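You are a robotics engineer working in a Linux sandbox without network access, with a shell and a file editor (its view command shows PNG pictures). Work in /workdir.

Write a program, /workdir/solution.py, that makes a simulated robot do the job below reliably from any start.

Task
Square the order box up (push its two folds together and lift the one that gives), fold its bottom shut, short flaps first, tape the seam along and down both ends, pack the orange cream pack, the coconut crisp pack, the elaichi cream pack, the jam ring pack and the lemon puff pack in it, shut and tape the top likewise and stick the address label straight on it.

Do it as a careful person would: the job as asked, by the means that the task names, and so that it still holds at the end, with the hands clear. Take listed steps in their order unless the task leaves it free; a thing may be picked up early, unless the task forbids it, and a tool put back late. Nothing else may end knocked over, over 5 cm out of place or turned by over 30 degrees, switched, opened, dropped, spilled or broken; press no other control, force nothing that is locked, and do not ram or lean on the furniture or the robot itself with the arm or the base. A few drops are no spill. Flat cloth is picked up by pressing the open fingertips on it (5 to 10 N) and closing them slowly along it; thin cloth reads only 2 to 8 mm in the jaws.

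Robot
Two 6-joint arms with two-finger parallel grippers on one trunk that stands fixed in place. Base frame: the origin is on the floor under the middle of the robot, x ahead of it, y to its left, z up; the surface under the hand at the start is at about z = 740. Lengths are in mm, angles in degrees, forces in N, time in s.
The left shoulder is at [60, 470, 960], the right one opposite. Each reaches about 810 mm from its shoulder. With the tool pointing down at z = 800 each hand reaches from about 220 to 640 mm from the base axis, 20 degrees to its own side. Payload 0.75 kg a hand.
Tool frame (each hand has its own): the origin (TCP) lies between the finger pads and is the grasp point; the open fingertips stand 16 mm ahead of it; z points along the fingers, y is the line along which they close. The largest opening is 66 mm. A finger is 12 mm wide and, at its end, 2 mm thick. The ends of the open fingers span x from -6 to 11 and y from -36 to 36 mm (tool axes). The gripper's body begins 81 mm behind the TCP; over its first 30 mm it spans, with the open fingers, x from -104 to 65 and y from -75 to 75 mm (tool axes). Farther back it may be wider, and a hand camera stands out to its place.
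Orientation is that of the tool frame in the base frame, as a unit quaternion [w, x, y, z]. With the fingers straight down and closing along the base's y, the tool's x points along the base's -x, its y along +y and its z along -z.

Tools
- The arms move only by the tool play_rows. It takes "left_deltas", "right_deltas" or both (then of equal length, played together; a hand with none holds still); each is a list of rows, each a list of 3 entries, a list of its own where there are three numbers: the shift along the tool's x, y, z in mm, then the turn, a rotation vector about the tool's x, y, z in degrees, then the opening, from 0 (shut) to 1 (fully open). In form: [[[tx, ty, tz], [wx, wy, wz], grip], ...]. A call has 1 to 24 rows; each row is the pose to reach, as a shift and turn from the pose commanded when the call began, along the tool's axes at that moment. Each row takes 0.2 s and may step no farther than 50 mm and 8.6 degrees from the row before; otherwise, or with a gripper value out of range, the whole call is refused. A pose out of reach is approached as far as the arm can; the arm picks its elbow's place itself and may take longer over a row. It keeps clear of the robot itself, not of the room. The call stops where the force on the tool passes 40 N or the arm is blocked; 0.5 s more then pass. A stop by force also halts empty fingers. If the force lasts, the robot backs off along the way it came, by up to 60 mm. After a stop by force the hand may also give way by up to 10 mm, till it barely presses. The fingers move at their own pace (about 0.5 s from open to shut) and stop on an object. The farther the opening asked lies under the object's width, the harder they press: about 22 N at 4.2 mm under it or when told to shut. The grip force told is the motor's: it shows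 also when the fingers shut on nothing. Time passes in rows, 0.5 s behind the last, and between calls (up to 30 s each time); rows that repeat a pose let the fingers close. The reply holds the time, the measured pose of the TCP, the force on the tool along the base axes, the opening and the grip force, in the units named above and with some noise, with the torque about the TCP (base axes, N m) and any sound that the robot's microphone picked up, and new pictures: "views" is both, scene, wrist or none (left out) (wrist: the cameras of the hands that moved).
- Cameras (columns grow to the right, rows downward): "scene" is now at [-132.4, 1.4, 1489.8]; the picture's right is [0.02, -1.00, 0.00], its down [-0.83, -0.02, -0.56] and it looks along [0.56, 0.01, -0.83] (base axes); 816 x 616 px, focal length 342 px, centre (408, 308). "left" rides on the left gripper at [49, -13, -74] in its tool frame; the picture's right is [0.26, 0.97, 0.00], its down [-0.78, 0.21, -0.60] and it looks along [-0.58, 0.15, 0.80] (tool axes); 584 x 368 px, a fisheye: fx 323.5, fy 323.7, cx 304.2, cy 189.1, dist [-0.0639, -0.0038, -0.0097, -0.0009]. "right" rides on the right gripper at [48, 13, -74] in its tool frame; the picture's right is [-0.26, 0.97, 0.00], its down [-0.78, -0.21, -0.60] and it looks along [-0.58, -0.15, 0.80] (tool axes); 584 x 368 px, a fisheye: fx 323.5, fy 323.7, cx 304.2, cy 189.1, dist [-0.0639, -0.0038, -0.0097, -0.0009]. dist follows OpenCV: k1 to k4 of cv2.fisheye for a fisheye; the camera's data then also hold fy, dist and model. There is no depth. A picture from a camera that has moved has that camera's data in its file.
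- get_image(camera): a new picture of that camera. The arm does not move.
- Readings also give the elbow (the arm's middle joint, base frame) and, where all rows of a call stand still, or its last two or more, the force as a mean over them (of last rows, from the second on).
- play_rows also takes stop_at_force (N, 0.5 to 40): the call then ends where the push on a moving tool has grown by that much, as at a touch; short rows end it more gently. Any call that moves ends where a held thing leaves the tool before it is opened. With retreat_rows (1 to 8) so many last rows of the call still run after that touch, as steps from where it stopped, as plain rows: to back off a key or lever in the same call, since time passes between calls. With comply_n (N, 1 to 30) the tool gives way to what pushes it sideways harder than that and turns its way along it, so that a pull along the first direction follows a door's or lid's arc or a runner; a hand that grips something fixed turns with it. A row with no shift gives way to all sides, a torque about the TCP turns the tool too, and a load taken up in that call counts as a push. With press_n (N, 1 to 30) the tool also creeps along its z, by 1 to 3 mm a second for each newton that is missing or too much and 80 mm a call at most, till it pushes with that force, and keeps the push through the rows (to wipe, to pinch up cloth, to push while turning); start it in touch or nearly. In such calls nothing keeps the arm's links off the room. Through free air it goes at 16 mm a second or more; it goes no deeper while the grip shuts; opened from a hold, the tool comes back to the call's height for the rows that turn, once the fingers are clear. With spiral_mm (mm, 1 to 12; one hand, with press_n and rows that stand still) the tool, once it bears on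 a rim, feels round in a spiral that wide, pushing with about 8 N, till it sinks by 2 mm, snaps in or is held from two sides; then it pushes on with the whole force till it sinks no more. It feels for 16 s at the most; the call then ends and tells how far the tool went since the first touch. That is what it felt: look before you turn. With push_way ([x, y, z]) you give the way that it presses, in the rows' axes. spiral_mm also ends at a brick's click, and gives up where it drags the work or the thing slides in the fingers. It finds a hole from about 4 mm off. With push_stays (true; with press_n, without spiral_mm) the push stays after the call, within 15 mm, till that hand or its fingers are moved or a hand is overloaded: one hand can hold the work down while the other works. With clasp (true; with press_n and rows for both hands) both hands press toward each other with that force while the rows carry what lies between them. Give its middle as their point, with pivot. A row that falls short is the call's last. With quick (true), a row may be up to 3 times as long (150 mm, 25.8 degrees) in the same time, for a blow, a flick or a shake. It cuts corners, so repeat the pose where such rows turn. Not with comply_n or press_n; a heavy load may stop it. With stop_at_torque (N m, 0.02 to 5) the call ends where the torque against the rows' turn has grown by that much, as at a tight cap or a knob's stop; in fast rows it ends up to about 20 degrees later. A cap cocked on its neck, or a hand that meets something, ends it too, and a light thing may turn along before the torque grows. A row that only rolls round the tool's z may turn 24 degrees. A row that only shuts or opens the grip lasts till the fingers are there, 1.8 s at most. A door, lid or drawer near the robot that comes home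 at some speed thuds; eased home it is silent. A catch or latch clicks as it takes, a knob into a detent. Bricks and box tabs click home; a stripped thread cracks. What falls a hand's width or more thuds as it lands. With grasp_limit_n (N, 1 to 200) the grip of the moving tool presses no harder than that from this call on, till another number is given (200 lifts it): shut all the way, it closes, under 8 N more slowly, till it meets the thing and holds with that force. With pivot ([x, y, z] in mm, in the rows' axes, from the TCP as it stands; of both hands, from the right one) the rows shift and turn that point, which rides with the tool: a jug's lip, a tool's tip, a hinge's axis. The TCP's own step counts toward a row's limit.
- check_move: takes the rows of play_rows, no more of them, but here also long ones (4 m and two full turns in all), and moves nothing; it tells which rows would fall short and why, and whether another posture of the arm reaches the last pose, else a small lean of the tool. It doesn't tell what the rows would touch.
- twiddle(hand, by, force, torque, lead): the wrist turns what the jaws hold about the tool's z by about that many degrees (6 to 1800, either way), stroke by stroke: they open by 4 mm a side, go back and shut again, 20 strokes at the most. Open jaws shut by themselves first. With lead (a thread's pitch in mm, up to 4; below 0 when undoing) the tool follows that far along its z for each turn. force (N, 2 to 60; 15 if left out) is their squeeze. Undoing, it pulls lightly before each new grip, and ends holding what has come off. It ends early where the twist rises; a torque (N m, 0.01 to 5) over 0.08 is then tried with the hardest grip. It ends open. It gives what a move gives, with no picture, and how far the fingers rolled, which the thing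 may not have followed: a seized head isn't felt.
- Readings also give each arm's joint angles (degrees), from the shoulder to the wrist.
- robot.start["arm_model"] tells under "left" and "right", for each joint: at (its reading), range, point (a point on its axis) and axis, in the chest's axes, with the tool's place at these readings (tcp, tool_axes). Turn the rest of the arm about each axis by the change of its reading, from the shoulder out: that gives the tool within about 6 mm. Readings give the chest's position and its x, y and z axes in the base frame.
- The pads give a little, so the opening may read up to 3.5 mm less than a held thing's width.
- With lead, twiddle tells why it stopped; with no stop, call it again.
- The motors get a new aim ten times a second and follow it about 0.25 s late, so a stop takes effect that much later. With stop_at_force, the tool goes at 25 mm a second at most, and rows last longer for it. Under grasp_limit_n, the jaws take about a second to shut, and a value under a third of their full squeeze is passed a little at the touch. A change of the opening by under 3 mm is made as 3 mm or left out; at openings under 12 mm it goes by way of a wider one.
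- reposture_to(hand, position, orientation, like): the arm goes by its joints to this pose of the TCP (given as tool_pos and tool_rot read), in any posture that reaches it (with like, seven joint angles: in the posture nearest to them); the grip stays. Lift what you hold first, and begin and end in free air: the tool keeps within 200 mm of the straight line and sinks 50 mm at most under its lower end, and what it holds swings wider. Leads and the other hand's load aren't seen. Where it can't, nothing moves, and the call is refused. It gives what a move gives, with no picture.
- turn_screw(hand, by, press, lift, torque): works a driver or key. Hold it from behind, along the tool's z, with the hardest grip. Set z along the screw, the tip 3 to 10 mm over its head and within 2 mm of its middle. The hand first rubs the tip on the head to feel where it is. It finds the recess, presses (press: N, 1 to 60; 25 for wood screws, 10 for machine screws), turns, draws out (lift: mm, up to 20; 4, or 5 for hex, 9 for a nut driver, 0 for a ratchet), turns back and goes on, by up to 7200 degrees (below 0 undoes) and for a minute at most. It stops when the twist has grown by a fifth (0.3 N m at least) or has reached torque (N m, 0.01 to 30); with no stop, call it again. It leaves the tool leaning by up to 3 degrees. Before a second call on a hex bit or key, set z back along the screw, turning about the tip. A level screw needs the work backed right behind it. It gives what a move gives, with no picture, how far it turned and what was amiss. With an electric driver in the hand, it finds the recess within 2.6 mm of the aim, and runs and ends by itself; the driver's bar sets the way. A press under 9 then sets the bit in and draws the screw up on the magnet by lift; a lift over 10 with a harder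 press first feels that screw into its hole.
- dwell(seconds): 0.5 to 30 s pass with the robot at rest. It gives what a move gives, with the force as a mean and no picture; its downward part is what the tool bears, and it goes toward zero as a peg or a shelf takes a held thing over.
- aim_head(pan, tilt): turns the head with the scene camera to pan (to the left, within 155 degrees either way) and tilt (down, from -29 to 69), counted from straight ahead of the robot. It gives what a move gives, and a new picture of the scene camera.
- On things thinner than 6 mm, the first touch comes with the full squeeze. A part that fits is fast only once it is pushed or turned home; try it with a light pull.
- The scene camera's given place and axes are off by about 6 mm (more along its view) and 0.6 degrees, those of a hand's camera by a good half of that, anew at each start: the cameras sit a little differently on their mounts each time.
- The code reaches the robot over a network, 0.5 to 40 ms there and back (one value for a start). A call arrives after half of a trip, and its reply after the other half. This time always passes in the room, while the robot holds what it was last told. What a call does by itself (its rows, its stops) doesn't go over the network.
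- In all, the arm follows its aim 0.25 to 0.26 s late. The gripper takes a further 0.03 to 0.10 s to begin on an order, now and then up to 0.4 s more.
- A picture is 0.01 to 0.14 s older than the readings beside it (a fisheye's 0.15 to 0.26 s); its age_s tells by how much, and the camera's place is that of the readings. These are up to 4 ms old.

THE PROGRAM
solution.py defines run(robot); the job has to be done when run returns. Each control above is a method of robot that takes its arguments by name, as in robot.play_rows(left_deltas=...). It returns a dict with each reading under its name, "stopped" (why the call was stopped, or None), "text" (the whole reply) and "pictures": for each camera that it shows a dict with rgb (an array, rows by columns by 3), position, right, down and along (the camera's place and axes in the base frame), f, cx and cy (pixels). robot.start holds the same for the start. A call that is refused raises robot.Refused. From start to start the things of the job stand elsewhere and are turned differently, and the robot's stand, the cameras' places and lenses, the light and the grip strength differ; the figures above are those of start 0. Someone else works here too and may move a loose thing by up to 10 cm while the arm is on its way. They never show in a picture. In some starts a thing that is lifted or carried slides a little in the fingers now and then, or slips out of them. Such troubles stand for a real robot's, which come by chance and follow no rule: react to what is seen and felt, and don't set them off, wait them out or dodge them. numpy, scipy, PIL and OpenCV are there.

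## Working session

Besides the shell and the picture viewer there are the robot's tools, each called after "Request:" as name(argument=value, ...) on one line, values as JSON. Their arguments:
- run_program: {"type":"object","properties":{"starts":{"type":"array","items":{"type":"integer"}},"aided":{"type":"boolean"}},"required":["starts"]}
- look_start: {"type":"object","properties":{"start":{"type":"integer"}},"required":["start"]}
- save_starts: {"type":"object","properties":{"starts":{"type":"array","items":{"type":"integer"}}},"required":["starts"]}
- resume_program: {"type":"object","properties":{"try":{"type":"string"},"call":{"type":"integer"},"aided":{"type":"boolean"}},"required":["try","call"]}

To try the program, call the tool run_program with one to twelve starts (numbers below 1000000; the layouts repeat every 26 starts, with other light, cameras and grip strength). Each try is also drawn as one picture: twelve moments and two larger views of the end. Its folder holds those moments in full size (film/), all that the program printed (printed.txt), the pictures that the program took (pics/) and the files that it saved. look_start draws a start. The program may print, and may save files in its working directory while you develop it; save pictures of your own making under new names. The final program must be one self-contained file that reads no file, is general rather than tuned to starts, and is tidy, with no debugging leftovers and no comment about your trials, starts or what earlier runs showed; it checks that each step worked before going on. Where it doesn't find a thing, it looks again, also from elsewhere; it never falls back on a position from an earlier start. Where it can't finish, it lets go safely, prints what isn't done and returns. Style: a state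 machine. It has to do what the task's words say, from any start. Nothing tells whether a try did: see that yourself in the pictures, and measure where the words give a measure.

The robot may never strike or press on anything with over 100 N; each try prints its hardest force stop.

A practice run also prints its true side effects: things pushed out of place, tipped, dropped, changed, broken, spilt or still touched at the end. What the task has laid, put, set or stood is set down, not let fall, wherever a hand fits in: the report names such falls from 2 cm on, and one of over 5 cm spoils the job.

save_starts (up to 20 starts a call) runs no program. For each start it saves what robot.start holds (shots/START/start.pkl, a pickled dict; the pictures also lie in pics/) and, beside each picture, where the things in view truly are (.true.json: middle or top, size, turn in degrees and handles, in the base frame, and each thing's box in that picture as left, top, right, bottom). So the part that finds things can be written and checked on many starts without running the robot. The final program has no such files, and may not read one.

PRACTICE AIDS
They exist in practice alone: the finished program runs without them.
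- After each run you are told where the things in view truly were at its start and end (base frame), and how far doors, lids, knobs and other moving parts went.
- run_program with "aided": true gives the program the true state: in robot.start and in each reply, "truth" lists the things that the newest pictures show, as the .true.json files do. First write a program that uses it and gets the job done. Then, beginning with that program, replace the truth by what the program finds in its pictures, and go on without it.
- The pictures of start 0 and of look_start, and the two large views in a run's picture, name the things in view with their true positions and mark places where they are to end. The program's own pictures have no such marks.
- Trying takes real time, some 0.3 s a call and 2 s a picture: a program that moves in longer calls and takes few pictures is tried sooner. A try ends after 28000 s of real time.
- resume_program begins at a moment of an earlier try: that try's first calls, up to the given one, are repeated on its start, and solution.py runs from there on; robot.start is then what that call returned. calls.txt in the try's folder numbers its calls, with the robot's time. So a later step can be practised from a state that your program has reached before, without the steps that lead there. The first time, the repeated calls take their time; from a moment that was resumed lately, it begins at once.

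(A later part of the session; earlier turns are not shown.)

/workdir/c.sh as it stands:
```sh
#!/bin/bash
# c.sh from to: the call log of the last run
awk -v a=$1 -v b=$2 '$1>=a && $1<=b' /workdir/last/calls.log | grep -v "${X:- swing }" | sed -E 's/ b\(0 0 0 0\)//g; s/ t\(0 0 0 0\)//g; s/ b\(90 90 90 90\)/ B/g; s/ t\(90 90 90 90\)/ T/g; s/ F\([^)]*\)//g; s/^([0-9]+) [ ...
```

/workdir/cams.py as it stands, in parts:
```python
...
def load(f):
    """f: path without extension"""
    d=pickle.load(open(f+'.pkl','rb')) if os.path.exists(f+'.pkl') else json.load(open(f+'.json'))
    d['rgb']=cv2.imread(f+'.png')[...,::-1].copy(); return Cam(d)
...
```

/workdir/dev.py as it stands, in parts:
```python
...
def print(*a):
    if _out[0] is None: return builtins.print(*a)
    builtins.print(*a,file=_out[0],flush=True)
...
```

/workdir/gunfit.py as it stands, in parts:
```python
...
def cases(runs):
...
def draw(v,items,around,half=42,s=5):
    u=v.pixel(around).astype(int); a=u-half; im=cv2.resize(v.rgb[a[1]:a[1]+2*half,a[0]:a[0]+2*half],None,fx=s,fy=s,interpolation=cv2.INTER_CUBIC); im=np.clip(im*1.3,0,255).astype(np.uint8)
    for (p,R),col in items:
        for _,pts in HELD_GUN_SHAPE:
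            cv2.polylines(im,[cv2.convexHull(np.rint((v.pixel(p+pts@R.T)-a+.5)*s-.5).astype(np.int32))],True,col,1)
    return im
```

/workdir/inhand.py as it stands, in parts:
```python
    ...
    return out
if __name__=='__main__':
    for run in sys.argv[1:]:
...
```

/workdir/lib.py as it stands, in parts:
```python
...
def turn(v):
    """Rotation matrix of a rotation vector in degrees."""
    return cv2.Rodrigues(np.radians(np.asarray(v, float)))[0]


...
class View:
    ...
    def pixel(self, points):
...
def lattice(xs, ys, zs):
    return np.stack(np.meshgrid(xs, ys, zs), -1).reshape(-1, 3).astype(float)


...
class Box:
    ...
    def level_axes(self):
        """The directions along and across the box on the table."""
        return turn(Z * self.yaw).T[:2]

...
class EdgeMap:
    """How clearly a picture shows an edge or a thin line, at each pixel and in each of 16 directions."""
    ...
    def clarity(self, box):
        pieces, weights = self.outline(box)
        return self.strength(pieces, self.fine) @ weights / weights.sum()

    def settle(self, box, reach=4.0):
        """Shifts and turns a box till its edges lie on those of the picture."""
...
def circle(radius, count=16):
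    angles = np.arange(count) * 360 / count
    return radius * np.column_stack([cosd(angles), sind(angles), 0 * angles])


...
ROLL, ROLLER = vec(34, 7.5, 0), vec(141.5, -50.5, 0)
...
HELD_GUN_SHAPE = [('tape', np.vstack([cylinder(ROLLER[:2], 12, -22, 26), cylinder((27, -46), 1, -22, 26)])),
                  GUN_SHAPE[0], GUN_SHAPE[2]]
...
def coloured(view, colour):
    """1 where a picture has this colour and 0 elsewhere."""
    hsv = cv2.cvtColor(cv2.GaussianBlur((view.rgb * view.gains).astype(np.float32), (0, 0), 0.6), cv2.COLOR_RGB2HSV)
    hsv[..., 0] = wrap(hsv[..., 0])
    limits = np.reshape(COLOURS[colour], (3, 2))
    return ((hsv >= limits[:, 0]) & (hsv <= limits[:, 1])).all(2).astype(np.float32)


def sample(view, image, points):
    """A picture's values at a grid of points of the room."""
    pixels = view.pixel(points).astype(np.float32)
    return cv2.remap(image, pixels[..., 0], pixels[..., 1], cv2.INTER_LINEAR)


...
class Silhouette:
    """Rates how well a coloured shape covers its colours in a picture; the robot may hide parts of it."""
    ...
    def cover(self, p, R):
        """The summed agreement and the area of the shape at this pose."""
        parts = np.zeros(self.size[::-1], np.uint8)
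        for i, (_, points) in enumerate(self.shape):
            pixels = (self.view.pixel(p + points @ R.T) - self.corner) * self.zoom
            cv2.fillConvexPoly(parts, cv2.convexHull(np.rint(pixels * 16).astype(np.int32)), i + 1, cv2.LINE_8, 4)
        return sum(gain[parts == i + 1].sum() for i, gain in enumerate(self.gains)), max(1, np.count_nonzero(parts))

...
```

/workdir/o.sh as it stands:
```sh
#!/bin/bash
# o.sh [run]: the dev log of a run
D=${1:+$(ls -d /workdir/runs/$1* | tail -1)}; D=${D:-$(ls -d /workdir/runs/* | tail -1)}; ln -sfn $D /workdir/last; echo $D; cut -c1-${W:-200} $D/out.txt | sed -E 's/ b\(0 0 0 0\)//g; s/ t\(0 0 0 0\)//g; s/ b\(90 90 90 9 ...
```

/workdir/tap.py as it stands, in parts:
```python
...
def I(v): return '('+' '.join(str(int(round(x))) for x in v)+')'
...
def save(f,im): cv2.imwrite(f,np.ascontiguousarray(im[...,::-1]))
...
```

View /workdir/tmp/m.png

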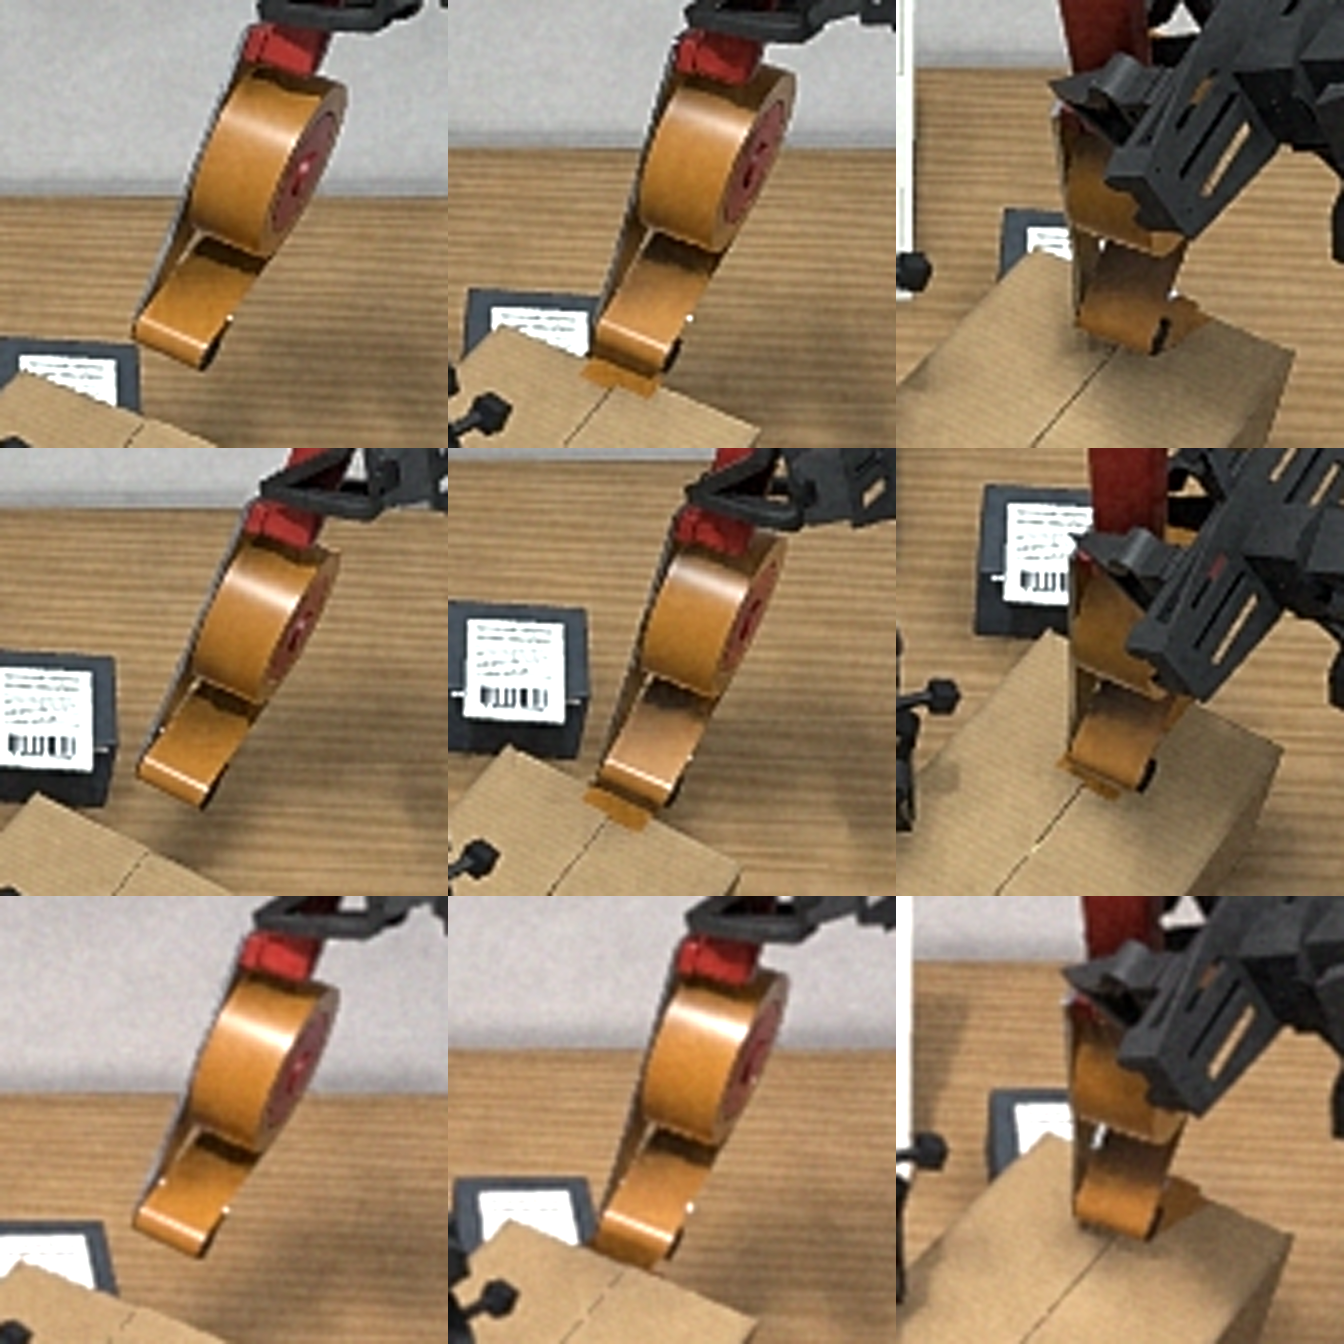

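```bash
cd /workdir && cat > tmp/g2.py <<'E'
import sys; sys.path.insert(0,'/workdir')
from gunfit import *
C=cases(['082_start3','082_start7','082_start19','081_start2'])
for c in C:
    v=c['v']; p,R=c['p'],c['R']; A=R.T@c['A']; m=(c['c']-p)@R
    # A = turn(Y*(slant+180)) @ turn(Z*twist)
    u=A[:,0]; twist=np.degrees(np.arcsin(u[1])); slant=np.degrees(np.arctan2(u[2],-u[0]))
    off=A.T@m-GUN_GRASP
    e=EdgeMap(v); b=e.settle(v.box); tb=c['tb']; c['sb']=b
    spot=(c['c']+c['A']@ROLLER-tb.lid)@turn(Z*tb.yaw)
    at=tb.lid+tb.level_axes[0]*spot[0]
    print(c['run'][4:],c['n'],f'slant {slant:.1f} twist {twist:.1f} off',I(off),'TR',I(spot),'seam err old',I((at-v.box.lid)@turn(Z*v.box.yaw)-spot[0]*X),'new',I((at-b.lid)@turn(Z*b.yaw)-spot[0]*X),f'yaw {tb.yaw:.1f} {v.box.yaw:.1f} {b.yaw:.1f} clar {e.clarity(b):.2f}', c['g']['tilt'], c['g']['yaw'])
for c in C: c['v'].truth=None
pickle.dump(C,open('tmp/guncases.pkl','wb'))
E
python tmp/g2.py
```

```text
start3 277 slant 38.5 twist -0.4 off (1 -2 -11) TR (-167 -26 36) seam err old (-1 -5 0) new (-1 -5 0) yaw 147.4 146.5 146.6 clar 0.15 96 125.0
start3 288 slant 38.5 twist 0.6 off (3 -2 -11) TR (-121 -1 25) seam err old (1 -1 0) new (-1 -4 0) yaw 147.4 146.5 146.7 clar 0.14 90 146.0
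start3 307 slant 38.4 twist -0.7 off (1 -2 -9) TR (-45 -4 24) seam err old (-1 -1 0) new (-2 -3 0) yaw 147.4 146.5 146.7 clar 0.15 90 -32.0
start3 691 slant 34.5 twist -0.6 off (-1 -2 -5) TR (-167 -7 37) seam err old (0 -5 0) new (0 -5 0) yaw 145.2 144.5 144.4 clar 0.17 92 137.0
start3 702 slant 36.9 twist 4.8 off (2 -2 -5) TR (-130 -5 25) seam err old (0 -5 0) new (0 -5 0) yaw 145.1 144.5 144.5 clar 0.15 92 122.0
start3 715 slant 36.0 twist 3.1 off (3 -1 -3) TR (-126 -1 28) seam err old (0 -4 0) new (-1 -4 0) yaw 145.0 144.5 144.6 clar 0.15 90 152.0
start3 765 slant 34.8 twist -0.8 off (0 -2 -6) TR (-165 -9 37) seam err old (-1 -4 0) new (-1 -4 0) yaw 144.9 144.8 144.9 clar 0.15 93 136.0
start3 776 slant 39.4 twist 3.9 off (3 -2 -4) TR (-126 -12 25) seam err old (-1 -4 0) new (-2 -4 0) yaw 144.9 144.8 144.7 clar 0.15 94 114.0
start3 795 slant 38.1 twist 2.7 off (-1 -2 -3) TR (-58 4 32) seam err old (-1 -4 0) new (-1 -4 0) yaw 144.9 144.8 144.4 clar 0.15 89 -36.0
start7 291 slant 34.0 twist -0.6 off (2 -3 -2) TR (-164 -7 34) seam err old (-2 1 0) new (-2 -1 0) yaw 145.6 144.8 144.7 clar 0.16 92 137.0
start7 302 slant 35.6 twist 5.3 off (2 -3 -1) TR (-133 -5 21) seam err old (0 5 0) new (-1 1 0) yaw 145.3 144.8 144.5 clar 0.15 91 133.0
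start7 324 slant 33.3 twist 2.7 off (3 -2 1) TR (-59 -4 28) seam err old (2 6 0) new (-2 0 0) yaw 145.1 144.8 144.5 clar 0.17 88 -35.0
start7 421 slant 33.6 twist -0.9 off (3 -3 0) TR (-162 -5 34) seam err old (-1 1 0) new (-1 0 0) yaw 145.3 144.9 144.8 clar 0.13 92 139.0
start7 424 slant 33.3 twist -0.8 off (4 -3 0) TR (-113 3 26) seam err old (-1 1 0) new (-1 1 0) yaw 145.3 144.9 145.1 clar 0.13 91 141.0
start7 443 slant 32.1 twist -1.8 off (2 -2 0) TR (-40 6 24) seam err old (-1 1 0) new (-1 0 0) yaw 145.3 144.9 144.9 clar 0.13 89 -37.0
start7 793 slant 34.8 twist -0.2 off (1 -3 -1) TR (-164 -7 35) seam err old (-1 -1 0) new (-1 -1 0) yaw 144.7 144.5 144.3 clar 0.17 92 135.0
start7 804 slant 34.8 twist 6.0 off (3 -3 -1) TR (-132 0 22) seam err old (-1 -1 0) new (-1 -1 0) yaw 144.7 144.5 144.2 clar 0.15 90 145.0
start7 817 slant 33.7 twist 1.7 off (6 -2 0) TR (-118 0 27) seam err old (0 0 0) new (-3 -2 0) yaw 144.6 144.5 144.0 clar 0.15 91 140.0
start7 838 slant 30.9 twist -6.4 off (3 -2 1) TR (-27 6 23) seam err old (0 0 0) new (-3 -1 0) yaw 144.5 144.5 143.6 clar 0.15 88 -40.0
start19 277 slant 34.3 twist 1.0 off (1 3 3) TR (-174 -4 31) seam err old (-2 1 0) new (-2 1 0) yaw 144.9 144.6 144.4 clar 0.15 92 134.0
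start19 288 slant 36.1 twist 5.4 off (4 4 3) TR (-139 -9 20) seam err old (0 7 0) new (-2 2 0) yaw 144.2 144.6 144.0 clar 0.14 91 139.0
start19 310 slant 33.9 twist -0.2 off (7 3 3) TR (-54 -10 22) seam err old (1 7 0) new (-2 0 0) yaw 143.7 144.6 143.3 clar 0.15 89 -33.0
start2 275 slant 37.0 twist -0.1 off (2 -1 -7) TR (-161 -22 33) seam err old (-6 -2 0) new (-6 -2 0) yaw 144.2 144.2 144.3 clar 0.17 95 128.0
start2 286 slant 42.1 twist 4.2 off (6 -1 -5) TR (-127 -16 19) seam err old (-5 -1 0) new (-5 -1 0) yaw 144.4 144.2 144.3 clar 0.16 95 100.0
start2 305 slant 39.5 twist 2.5 off (6 -2 -4) TR (-52 6 23) seam err old (-6 -2 0) new (-6 -3 0) yaw 144.3 144.2 144.4 clar 0.17 90 -37.0
start2 730 slant 35.4 twist -1.6 off (1 0 -4) TR (-159 -13 35) seam err old (-5 -3 0) new (-5 0 0) yaw 149.2 148.8 149.4 clar 0.16 93 139.0
start2 741 slant 40.3 twist 4.8 off (6 0 -2) TR (-124 -14 20) seam err old (-5 -3 0) new (-7 -3 0) yaw 149.2 148.8 148.7 clar 0.15 95 109.0
start2 760 slant 39.5 twist 3.0 off (7 0 -2) TR (-58 7 28) seam err old (-5 -2 0) new (-4 -2 0) yaw 149.3 148.8 149.2 clar 0.15 88 -35.0
```

```bash
cd /workdir && cat > tmp/g3.py <<'E'
import sys; sys.path.insert(0,'/workdir')
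from gunfit import *
C=pickle.load(open('tmp/guncases.pkl','rb'))
def hold(slant,twist,ahead,up):
    axes=turn(Y*(slant+180))@turn(Z*twist)
    return axes@(GUN_GRASP+(ahead,0,up)),axes
def fit(S,pose,steps,cost):
    best,scale=np.zeros(len(steps)),1.0
    f=lambda v:S.cover(*pose(v))[0]-cost(v)
    score=f(best)
    moves=np.array([m for m in np.ndindex((3,)*len(steps)) if 0<np.count_nonzero(np.subtract(m,1))<3])
    for _ in range(60):
        tries=best+(moves-1)*steps*scale; cs=[f(t) for t in tries]; i=int(np.argmax(cs))
        if cs[i]>score: best,score=tries[i],cs[i]
        elif scale<0.1: break
        else: scale/=2
    return best
def run(k,sig,mask,verbose=False,shape=HELD_GUN_SHAPE,miss=0.5):
    E=[]; prev=None
    for c in C:
        v,p,R,b,tb=c['v'],c['p'],c['R'],c['sb'],c['tb']
        tr=(c['c']+c['A']@ROLLER-tb.lid)@turn(Z*tb.yaw); first=tr[0]<-150
        base=vec(33,0,0,0) if first else prev*(1,0,1,1)
        def pose(x):
            m,a=hold(*(base+x)); return p+R@m,R@a
        S=Silhouette(v,shape,*pose(np.zeros(4)),miss)
        if mask and not first:
            al,ac=b.level_axes; end=-110 if tr[0]<-100 else -35
            px=(v.pixel(b.lid+lattice((-136,end),(-38,38),[0])@turn(Z*b.yaw).T)-S.corner)*S.zoom
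            for g in S.gains: 
                m=np.zeros(g.shape,np.uint8); cv2.fillConvexPoly(m,cv2.convexHull(np.rint(px).astype(np.int32)),1); g[m>0]=np.minimum(g[m>0],0)
        s=vec(*sig[0]) if first else vec(*sig[1])
        x=base+fit(S,pose,vec(4,3,4,2),lambda x:k*((x/s)**2).sum())
        if first: prev=x
        m,a=hold(*x); est=(p+R@(m+a@ROLLER)-b.lid)@turn(Z*b.yaw); E.append((*(est-tr),0 if first else 1 if tr[0]<-100 else 2))
        if verbose: print(c['run'][4:],c['n'],I(x),'err',I(est-tr))
    E=np.array(E)
    print(k,sig,mask,*[f'| {I(E[E[:,3]==j,:3].mean(0))}±{I(E[E[:,3]==j,:3].std(0))} max{np.abs(E[E[:,3]==j,1]).max():.0f}' for j in range(3)])
if __name__=='__main__':
  for k in (10,40):
    for mask in (0,1):
        run(k,((10,0.5,8,8),(10,5,2,1)),mask)
        run(k,((10,0.5,8,8),(10,5,4,2)),mask)
  run(20,((10,0.5,8,8),(10,5,2,1)),1,True)
E
python tmp/g3.py
```

```text
10 ((10, 0.5, 8, 8), (10, 5, 2, 1)) 0 | (-4 0 -8)±(4 1 3) max2 | (10 5 -2)±(15 4 6) max12 | (1 2 -9)±(9 3 6) max9
10 ((10, 0.5, 8, 8), (10, 5, 4, 2)) 0 | (-4 0 -8)±(4 1 3) max2 | (11 5 -2)±(15 5 6) max12 | (1 2 -10)±(8 3 7) max7
10 ((10, 0.5, 8, 8), (10, 5, 2, 1)) 1 | (-4 0 -8)±(4 1 3) max2 | (0 2 -6)±(10 4 4) max10 | (-8 -1 -5)±(3 3 3) max6
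10 ((10, 0.5, 8, 8), (10, 5, 4, 2)) 1 | (-4 0 -8)±(4 1 3) max2 | (1 2 -6)±(9 4 4) max10 | (-8 -1 -5)±(3 3 4) max6
40 ((10, 0.5, 8, 8), (10, 5, 2, 1)) 0 | (-3 0 -8)±(4 1 3) max2 | (11 5 -1)±(13 4 5) max12 | (0 3 -7)±(8 3 4) max8
40 ((10, 0.5, 8, 8), (10, 5, 4, 2)) 0 | (-3 0 -8)±(4 1 3) max2 | (10 4 -3)±(14 4 6) max11 | (0 2 -9)±(8 3 6) max9
40 ((10, 0.5, 8, 8), (10, 5, 2, 1)) 1 | (-3 0 -8)±(4 1 3) max2 | (2 2 -4)±(8 3 3) max10 | (-10 -2 -3)±(4 4 2) max10
40 ((10, 0.5, 8, 8), (10, 5, 4, 2)) 1 | (-3 0 -8)±(4 1 3) max2 | (1 2 -6)±(10 4 5) max10 | (-8 -1 -5)±(3 3 3) max6
start3 277 (37 0 8 -9) err (-2 2 -8)
start3 288 (38 4 10 -9) err (-14 1 -11)
start3 307 (37 -1 8 -8) err (-7 3 -5)
start3 691 (34 1 7 -4) err (-3 -2 -10)
start3 702 (36 2 8 -4) err (8 1 -4)
start3 715 (34 1 9 -2) err (6 6 -3)
start3 765 (34 0 7 -5) err (-4 0 -10)
start3 776 (38 1 8 -4) err (8 0 -2)
start3 795 (37 3 8 -4) err (-8 -1 -7)
start7 291 (33 0 8 -6) err (-5 -2 -7)
start7 302 (33 3 9 -6) err (5 5 -4)
start7 324 (32 4 9 -4) err (-10 -1 -3)
start7 421 (32 0 8 -4) err (-6 0 -7)
start7 424 (33 1 10 -5) err (-8 -2 -8)
start7 443 (32 -2 10 -3) err (-7 -4 -6)
start7 793 (33 0 8 -6) err (-3 0 -8)
start7 804 (33 1 10 -5) err (13 2 -2)
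start7 817 (31 2 12 -4) err (-6 3 -6)
start7 838 (29 -8 11 -4) err (-3 1 -7)
start19 277 (33 0 5 -2) err (6 1 -1)
start19 288 (33 3 8 0) err (10 10 -1)
start19 310 (32 1 4 1) err (-3 7 2)
start2 275 (37 0 10 -5) err (-6 -1 -10)
start2 286 (41 5 14 -5) err (-9 1 -9)
start2 305 (41 4 13 -4) err (-16 -9 -4)
start2 730 (34 0 12 -5) err (-7 2 -14)
start2 741 (40 5 14 -4) err (-7 -3 -9)
start2 760 (40 4 14 -3) err (-12 -3 -6)
20 ((10, 0.5, 8, 8), (10, 5, 2, 1)) 1 | (-3 0 -8)±(4 1 3) max2 | (0 2 -5)±(9 3 3) max10 | (-8 -1 -4)±(4 4 3) max9
```

```bash
cd /workdir && ./o.sh 082_start3 >/dev/null; ./c.sh 692 725 | sed -E 's/^([0-9]+) [^ ]* /\1 /' | cut -c1-175; ./o.sh 082_start7 > /dev/null;  ./c.sh 803 826 | sed -E 's/^([0-9]+) [^ ]* /\1 /' | cut -c1-175
```

```text
692 R(594 -259 1066) lag(0 -2 -3) push(0 0 2) o22   TR(-170 2 37) box(385 -114 145)
693 R(594 -257 989) lag(-1 2 -3) push(-1 -1 1) o22   TR(-166 1 -38) box(385 -114 145)
694 R(572 -244 990) lag(-1 2 -2) push(-3 1 1) o22   TR(-143 3 -39) box(385 -114 145)
695 R(549 -231 989) lag(-8 6 -1) push(-5 4 0) o23  {'heard': 'rip'} TR(-142 5 -51) box(385 -113 145)
696 R(548 -228 1010) lag(-8 6 -1) push(-5 4 2) o23  {'heard': 'rip'} TR(-142 5 -31) box(385 -113 145)
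697 R(547 -226 1045) lag(-11 12 6) push(-4 4 -1) o23  {'heard': 'rip'} TR(-138 1 4) box(385 -113 145)
698 R(578 -248 1040) lag(-1 -3 -3) push(1 1 1) o22   TR(-171 2 1) box(385 -113 145)
699 R(564 -240 1069) lag(-3 -4 -5) push(2 2 1) o22   TR(-169 -1 25) box(385 -113 145)
700 R(537 -218 1067) lag(-3 0 -3) push(0 0 1) o22   TR(-130 -5 25) box(385 -113 145)
702 look scene
703 R(539 -217 1069) lag(0 -2 -2) push(0 0 1) o22   TR(-133 -4 26) box(385 -113 145)
704 R(538 -215 1054) lag(-3 0 -2) push(0 0 1) o22   TR(-128 -5 12) box(385 -113 145)
705 R(542 -224 1037) lag(6 -19 -18) push(-2 1 1) o22   TR(-143 7 -6) box(385 -113 145)
706 R(541 -224 1030) lag(5 -21 -20) push(-1 1 2) o22   TR(-143 10 -13) box(385 -113 145)
707 R(541 -224 1026) lag(5 -21 -19) push(-1 1 2) o22   TR(-144 10 -18) box(385 -113 145)
708 R(540 -224 1020) lag(5 -21 -20) push(-1 1 2) o22   TR(-143 9 -23) box(385 -113 145)
709 R(522 -216 1022) lag(19 -34 -20) push(-3 4 0) o22   TR(-143 11 -26) box(385 -113 145)
710 R(498 -203 1023) lag(30 -46 -21) push(-6 5 2) o24   TR(-143 17 -28) box(384 -113 145)
711 R(482 -172 1062) lag(0 3 8) push(0 -1 -1) o22   TR(-58 -3 17) box(384 -113 145)
712 R(483 -174 1076) lag(-1 0 -1) push(1 0 1) o21   TR(-59 1 32) box(384 -113 145)
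713 R(539 -214 1071) lag(0 2 0) push(-1 -1 0) o21   TR(-126 -1 28) box(384 -113 145)
715 look scene
716 R(540 -213 1067) lag(-2 1 -2) push(0 0 1) o21   TR(-125 -4 24) box(384 -113 145)
717 R(539 -214 1055) lag(-3 1 -1) push(0 0 0) o21   TR(-125 -4 11) box(384 -113 145)
718 R(542 -217 1053) lag(0 1 2) push(0 1 -12) o21   TR(-126 -4 11) box(384 -113 145)
719 R(512 -198 1047) lag(-3 -7 -7) push(3 2 -8) o21   TR(-77 8 12) box(384 -113 145)
720 R(513 -196 1045) lag(-1 -3 -4) push(1 1 -9) o22   TR(-73 8 12) box(384 -113 145)
721 R(514 -197 1041) lag(-2 0 -3) push(1 1 -11) o22   TR(-64 11 12) box(384 -113 145)
722 R(515 -198 1040) lag(-2 0 -1) push(1 1 -12) o22   TR(-66 11 11) box(384 -113 145)
723 R(486 -180 1041) lag(1 -4 0) push(2 3 -13) o22   TR(-35 14 11) box(384 -113 145)
724 R(485 -173 1054) lag(1 -1 0) push(1 0 0) o22   TR(-32 11 22) box(384 -113 145)
725 R(485 -173 1077) lag(0 -1 0) push(0 0 1) o22   TR(-33 13 46) box(384 -113 145)
804 look scene
805 R(532 -227 1067) lag(-1 0 -3) push(0 -1 2) o22   TR(-133 1 22) box(380 -123 145)
806 R(533 -228 1054) lag(1 0 -3) push(-2 -1 1) o22   TR(-135 -1 9) box(380 -123 145)
807 R(533 -233 1036) lag(2 -15 -19) push(-2 0 1) o22   TR(-144 10 -10) box(380 -123 145)
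808 R(532 -233 1031) lag(1 -16 -19) push(-1 0 1) o22   TR(-144 10 -15) box(380 -123 145)
809 R(532 -233 1026) lag(1 -15 -19) push(-2 0 1) o22   TR(-144 11 -20) box(380 -123 145)
810 R(531 -233 1021) lag(1 -15 -18) push(-2 0 2) o22   TR(-144 11 -25) box(380 -123 145)
811 R(515 -230 1024) lag(22 -36 -19) push(-5 4 0) o22   TR(-143 16 -26) box(380 -123 145)
812 R(493 -215 1024) lag(35 -46 -21) push(-8 4 3) o24   TR(-144 16 -27) box(380 -123 145)
813 R(476 -186 1063) lag(3 3 9) push(-1 -2 -2) o22   TR(-53 0 18) box(380 -123 145)
814 R(476 -188 1075) lag(-1 -1 -2) push(0 0 1) o22   TR(-52 4 30) box(380 -123 145)
815 R(532 -226 1071) lag(-1 2 1) push(-1 -1 0) o22   TR(-116 2 27) box(380 -123 145)
817 look scene
818 R(536 -223 1072) lag(1 1 1) push(-1 -1 0) o22   TR(-119 -5 28) box(380 -123 145)
819 R(534 -224 1056) lag(-2 2 -1) push(0 0 0) o22   TR(-117 -5 12) box(380 -123 145)
820 R(536 -226 1046) lag(-2 -1 -6) push(0 0 -8) o22  {'heard': 'rip'} TR(-101 5 11) box(380 -123 145)
821 R(536 -226 1043) lag(-3 1 -3) push(1 1 -10) o22   TR(-95 5 11) box(380 -123 145)
822 R(536 -227 1041) lag(-4 2 -1) push(2 2 -13) o22   TR(-93 4 12) box(380 -123 145)
823 R(509 -210 1044) lag(2 -4 0) push(1 2 -12) o22  {'heard': 'rip'} TR(-66 9 12) box(379 -123 145)
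824 R(480 -190 1044) lag(1 -4 0) push(1 3 -12) o22  {'heard': 'rip'} TR(-31 9 12) box(379 -123 145)
825 R(479 -184 1052) lag(0 -2 -2) push(1 0 1) o22   TR(-29 7 18) box(379 -123 145)
826 R(479 -185 1076) lag(0 -2 -1) push(0 0 1) o22   TR(-27 7 44) box(379 -123 145)
```

```bash
cd /workdir && cat > tmp/g4.py <<'E'
import sys; sys.path.insert(0,'/workdir'); sys.path.insert(0,'/workdir/tmp')
from g3 import *
import lib
ims=[]
for c in [C[i] for i in (1,2,4,8,10,11,14,16,18,20,21,23,24,26,27)]:
    v=c['v']; at=c['c']+c['A']@ROLLER
    im=draw(v,[],at,half=22,s=6); u=v.pixel(at).astype(int)-22
    m=coloured(v,'tape')[u[1]:u[1]+44,u[0]:u[0]+44]; d=coloured(v,'robot')[u[1]:u[1]+44,u[0]:u[0]+44]
    for mm,col in((m,(0,255,255)),(d,(255,0,255))):
        cs,_=cv2.findContours(cv2.resize(mm,None,fx=6,fy=6,interpolation=cv2.INTER_NEAREST).astype(np.uint8),cv2.RETR_LIST,cv2.CHAIN_APPROX_SIMPLE); cv2.drawContours(im,cs,-1,col,1)
    cv2.polylines(im,[cv2.convexHull(np.rint((v.pixel(c['c']+HELD_GUN_SHAPE[0][1]@c['A'].T)-u+.5)*6-.5).astype(np.int32))],True,(0,255,0),1)
    ims.append(im)
save('tmp/m.png',np.vstack([np.hstack(ims[i:i+5]) for i in (0,5,10)]))
E
python tmp/g4.py
```

```text
(no output)
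```

View /workdir/tmp/m.png

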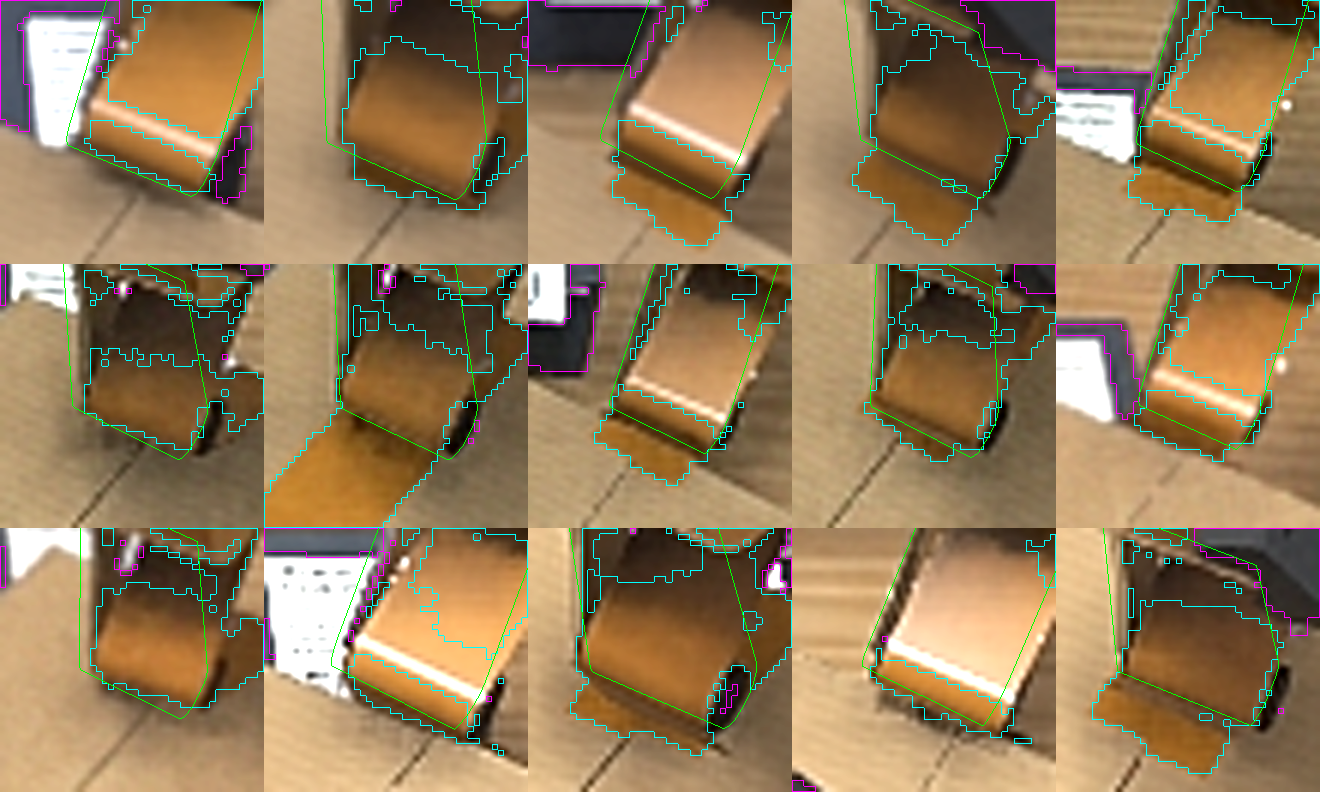

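```bash
cd /workdir && cat > tmp/g5.py <<'E'
import sys; sys.path.insert(0,'/workdir'); sys.path.insert(0,'/workdir/tmp')
from g3 import *
def face(v,pose,W=28,D=8,r=(3,8)):
    red=np.log(v.rgb[...,0].astype(np.float32)+8)
    disc=np.vstack([circle(x,8) for x in r])+ROLLER+Z*W
    tries=lattice(np.arange(-9,9.1,0.25),np.arange(-9,9.1,0.5),[0])[:,:2]
    P=[pose(x) for x in tries]
    def mean(pts): return sample(v,red,np.array([p+pts@R.T for p,R in P])).mean(1)
    rim=circle(17,16)+ROLLER+Z*W
    sc=np.minimum(mean(disc-Z*D),mean(disc+Z*D))-mean(disc)
    sc2=sc-0.001*(tries**2).sum(1)
    i=sc2.argmax(); far=np.abs(tries[:,0]-tries[i,0])>2
    return tries[i],sc[i],sc2[i]-sc2[far].max()
def run2(verbose,**k):
    E=[]
    for c in C:
        v,p,R,b,tb=c['v'],c['p'],c['R'],c['sb'],c['tb']
        tr=(c['c']+c['A']@ROLLER-tb.lid)@turn(Z*tb.yaw); first=tr[0]<-150
        if first:
            def pose(x):
                m,a=hold(33+x[0],0,x[1],x[2]); return p+R@m,R@a
            x,share=Silhouette(v,HELD_GUN_SHAPE,*pose(FREE),0.5).fit(pose,vec(4,4,2)); seat=vec(33+x[0],0,2,x[2])
        def pose(x):
            m,a=hold(*(seat+(*x,0,0))); return p+R@m,R@a
        x,s,g=face(v,pose,**k); P,A=pose(x); est=(P+A@ROLLER-b.lid)@turn(Z*b.yaw); E.append((*(est-tr),0 if first else 1 if tr[0]<-100 else 2))
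        if verbose: print(c['run'][4:],c['n'],seat[:2]+x,f'{s:.2f} gap {g:.2f}','err',I(est-tr))
    E=np.array(E)
    print(k,*[f'| {I(E[E[:,3]==j,:3].mean(0))}±{I(E[E[:,3]==j,:3].std(0))} max{np.abs(E[E[:,3]==j,1]).max():.0f}' for j in range(3)])
run2(True)
run2(False,D=11); run2(False,r=(5,10)); 
E
python tmp/g5.py
```

```text
start3 277 [39.2  6.5] 0.81 gap 0.31 err (-25 -6 -11)
start3 288 [36.8  0.5] 1.07 gap 0.30 err (-3 4 1)
start3 307 [37.2 -0.5] 0.83 gap 0.80 err (-5 1 0)
start3 691 [34.2  0.5] 0.57 gap 0.42 err (-4 -4 -5)
start3 702 [35.   3.5] 0.53 gap 0.53 err (3 2 1)
start3 715 [32.   1.5] 0.35 gap 0.31 err (3 9 4)
start3 765 [34.2  0.5] 0.52 gap 0.38 err (-6 -1 -5)
start3 776 [37.8  2.5] 0.51 gap 0.47 err (1 0 2)
start3 795 [37.2  3.5] 0.95 gap 0.93 err (-7 -3 0)
start7 291 [34.8  3.5] 1.25 gap 0.22 err (-18 -8 -6)
start7 302 [33.5  4.5] 1.07 gap 0.68 err (-1 3 1)
start7 324 [30.  3.] 0.90 gap 0.75 err (-4 5 3)
start7 421 [32.5 -4. ] 1.15 gap 0.16 err (5 0 6)
start7 424 [33. -1.] 1.17 gap 0.33 err (-4 -3 1)
start7 443 [31.2 -2.5] 1.26 gap 1.25 err (-1 -1 0)
start7 793 [33.8 -2. ] 0.84 gap 0.59 err (2 -2 1)
start7 804 [32.5  4. ] 0.76 gap 0.72 err (2 3 3)
start7 817 [30.2 -1.5] 0.69 gap 0.56 err (4 5 8)
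start7 838 [29.  -5.5] 1.20 gap 1.01 err (-8 0 2)
start19 277 [35.2  6. ] 0.72 gap 0.20 err (-15 -7 -6)
start19 288 [33.8  5. ] 0.56 gap 0.40 err (3 6 3)
start19 310 [30.8  1. ] 0.53 gap 0.45 err (-2 7 5)
start2 275 [36.  -2.5] 1.40 gap 0.22 err (0 1 3)
start2 286 [38.8  1. ] 1.07 gap 0.42 err (4 8 6)
start2 305 [39.   0.5] 1.06 gap 1.08 err (1 -5 3)
start2 730 [33.8 -4. ] 0.55 gap 0.52 err (3 5 3)
start2 741 [37.2  0. ] 0.40 gap 0.19 err (9 5 9)
start2 760 [38.  3.] 1.08 gap 1.07 err (-2 0 4)
{} | (-6 -2 -2)±(10 4 5) max8 | (2 4 3)±(3 3 3) max9 | (-3 1 2)±(3 4 2) max7
{'D': 11} | (-8 -3 -3)±(9 4 4) max8 | (3 4 4)±(6 3 4) max9 | (-3 1 2)±(4 4 2) max7
{'r': (5, 10)} | (-10 -3 -4)±(4 3 3) max7 | (3 4 4)±(5 3 4) max9 | (-3 0 2)±(2 4 2) max7
```

```bash
cd /workdir && cat > tmp/g6.py <<'E'
import sys; sys.path.insert(0,'/workdir'); sys.path.insert(0,'/workdir/tmp')
from g3 import *
for name,shape in (('held',HELD_GUN_SHAPE),('web+gun',HELD_GUN_SHAPE[:1]+GUN_SHAPE),('gun',GUN_SHAPE)):
  for miss in (0.5,):
    E=[]
    for c in C:
        v,p,R,b,tb=c['v'],c['p'],c['R'],c['sb'],c['tb']
        tr=(c['c']+c['A']@ROLLER-tb.lid)@turn(Z*tb.yaw)
        if tr[0]>-150: continue
        def pose(x):
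            m,a=hold(33+x[0],0,x[1],x[2]); return p+R@m,R@a
        x,share=Silhouette(v,shape,*pose(FREE),miss).fit(pose,vec(4,4,2)); P,A=pose(x*(1,0,1)); est=(P+A@ROLLER-b.lid)@turn(Z*b.yaw)
        off=(R.T@c['A']).T@((c['c']-p)@R)-GUN_GRASP
        E.append((*(est-tr),x[1]-off[0],x[2]-off[2],share))
    E=np.array(E); print(name,miss,E.mean(0),E.std(0),E[:,5].min())
E
python tmp/g6.py; python inhand.py 082_start2 083_start2 083_start28 084_start2 | cut -c1-600
```

```text
held 0.5 [-5.   0.6 -0.1  7.1 -1.5  0.5] [3.9 1.5 1.8 2.2 2.7 0. ] 0.4007872277479178
web+gun 0.5 [-5.   1.9 -0.1  6.3  0.3  0.4] [3.9 1.8 1.8 2.8 3.2 0. ] 0.4089817794850498
gun 0.5 [-5.  -1.8 -0.1  7.1 -0.1  0.4] [3.9 3.3 1.8 2.2 3.  0. ] 0.37769347010413246
082_start2
 85(-55 19 21)s30y-0t0 86(-53 19 26)s35y-1t6 95(-55 18 23)s33y-1t1
264(-51 18 21)s30y-0t0 265(-50 18 28)s37y-0t7 F22.5
083_start2
 88(-52 20 17)s30y1t0 89(-52 20 20)s33y0t4
125(-55 18 17)s30y-0t0 126(-54 18 21)s34y-1t4 129(-48 21 22)s34y-1t61 131(-47 16 23)s35y-1t90 146(-48 12 23)s34y-5t92 149(-54 15 24)s34y-6t40 F21.5
083_start28
 88(-53 18 18)s30y-1t0 89(-52 18 21)s34y-1t4
125(-53 19 16)s30y1t0 126(-52 18 20)s34y0t4 131(-47 20 19)s34y0t34 133(-46 17 22)s34y1t92 149(-48 19 23)s34y-2t59 152(-53 17 21)s34y-1t5 158(-54 18 20)s32y-1t2
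182(-54 19 17)s30y1t0 183(-53 18 20)s34y0t4 187(-49 21 18)s34y0t33 190(-46 17 22)s33y0t92 207(-52 19 22)s33y-2t40
239(-53 19 17)s30y1t0 240(-53 19 20)s34y-0t4 245(-48 21 18)s33y0t34 247(-45 16 22)s34y-0t92 261(-47 13 22)s34y-4t92 264(-52 17 22)s34y-4t40 273(-54 16 19)s32y-3t3
296(-52 18 17)s30y-0t0 297(-51 19 21)s34y-0t4 302(-45 20 19)s34y-0t35 304(-45 16 23)s35y-0t93 310(-46 16 20)s32y-1t110 315(-48 13 23)s34y-2t91 318(-46 12 23)s34y-5t92 321(-52 14 22)s33y-7t40 F15.6
084_start2
 89(-54 19 18)s30y0t0 90(-53 19 21)s34y-0t4 100(-55 18 19)s32y-1t2
125(-55 18 17)s30y-1t0 126(-38 18 42)s33y-2t2 127(-30 18 51)s39y-1t9 128(-27 18 51)s43y-0t24 129(-21 19 54)s50y-0t49 131(-15 20 54)s50y-1t50 133(-20 16 60)s47y-0t105 137(-31 16 55)s36y-0t107 138(-33 15 53)s32y0t111 143(-35 15 50)s30y-0t90 149(-41 14 45)s21y-1t111 152(-24 17 56)s42y-1t41 153(-22 20 58)s47y-0t46 156(-30 17 58)s45y-1t27 158(-37 18 55)s37y-0t6 159(-41 18 50)s31y-1t0
183(-56 18 18)s30y-1t0 184(-54 18 21)s34y-1t4 188(-50 21 19)s34y-0t34 190(-45 18 20)s35y-1t34 195(-48 16 24)s34y-1t106 196(-50 15 21)s31y-1t109 199(-47 14 23)s34y-2t91 206(-51 10 12)s22y-3t110 207(-53 12 9)s18y-3t111 209(-47 15 24)s34y-1t92 210(-46 18 20)s34y-1t33 212(-51 21 20)s34y-1t33 219(-54 17 22)s34y-1t4 221(-55 18 20)s31y-1t2
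244(-55 18 18)s30y-1t0 245(-53 19 22)s35y0t5 250(-46 21 20)s35y-0t35 252(-45 16 24)s35y-0t93 257(-50 15 16)s26y-1t105 260(-47 14 25)s35y-3t92 266(-51 7 19)s31y-7t108 267(-53 7 10)s20y-6t109 270(-50 15 22)s32y-0t90 271(-48 18 18)s33y0t32 273(-54 21 18)s32y0t33 278(-55 20 23)s35y1t6 282(-55 20 21)s32y1t4
305(-54 17 17)s30y-1t0 306(-53 18 21)s35y-1t5 F13.5
```

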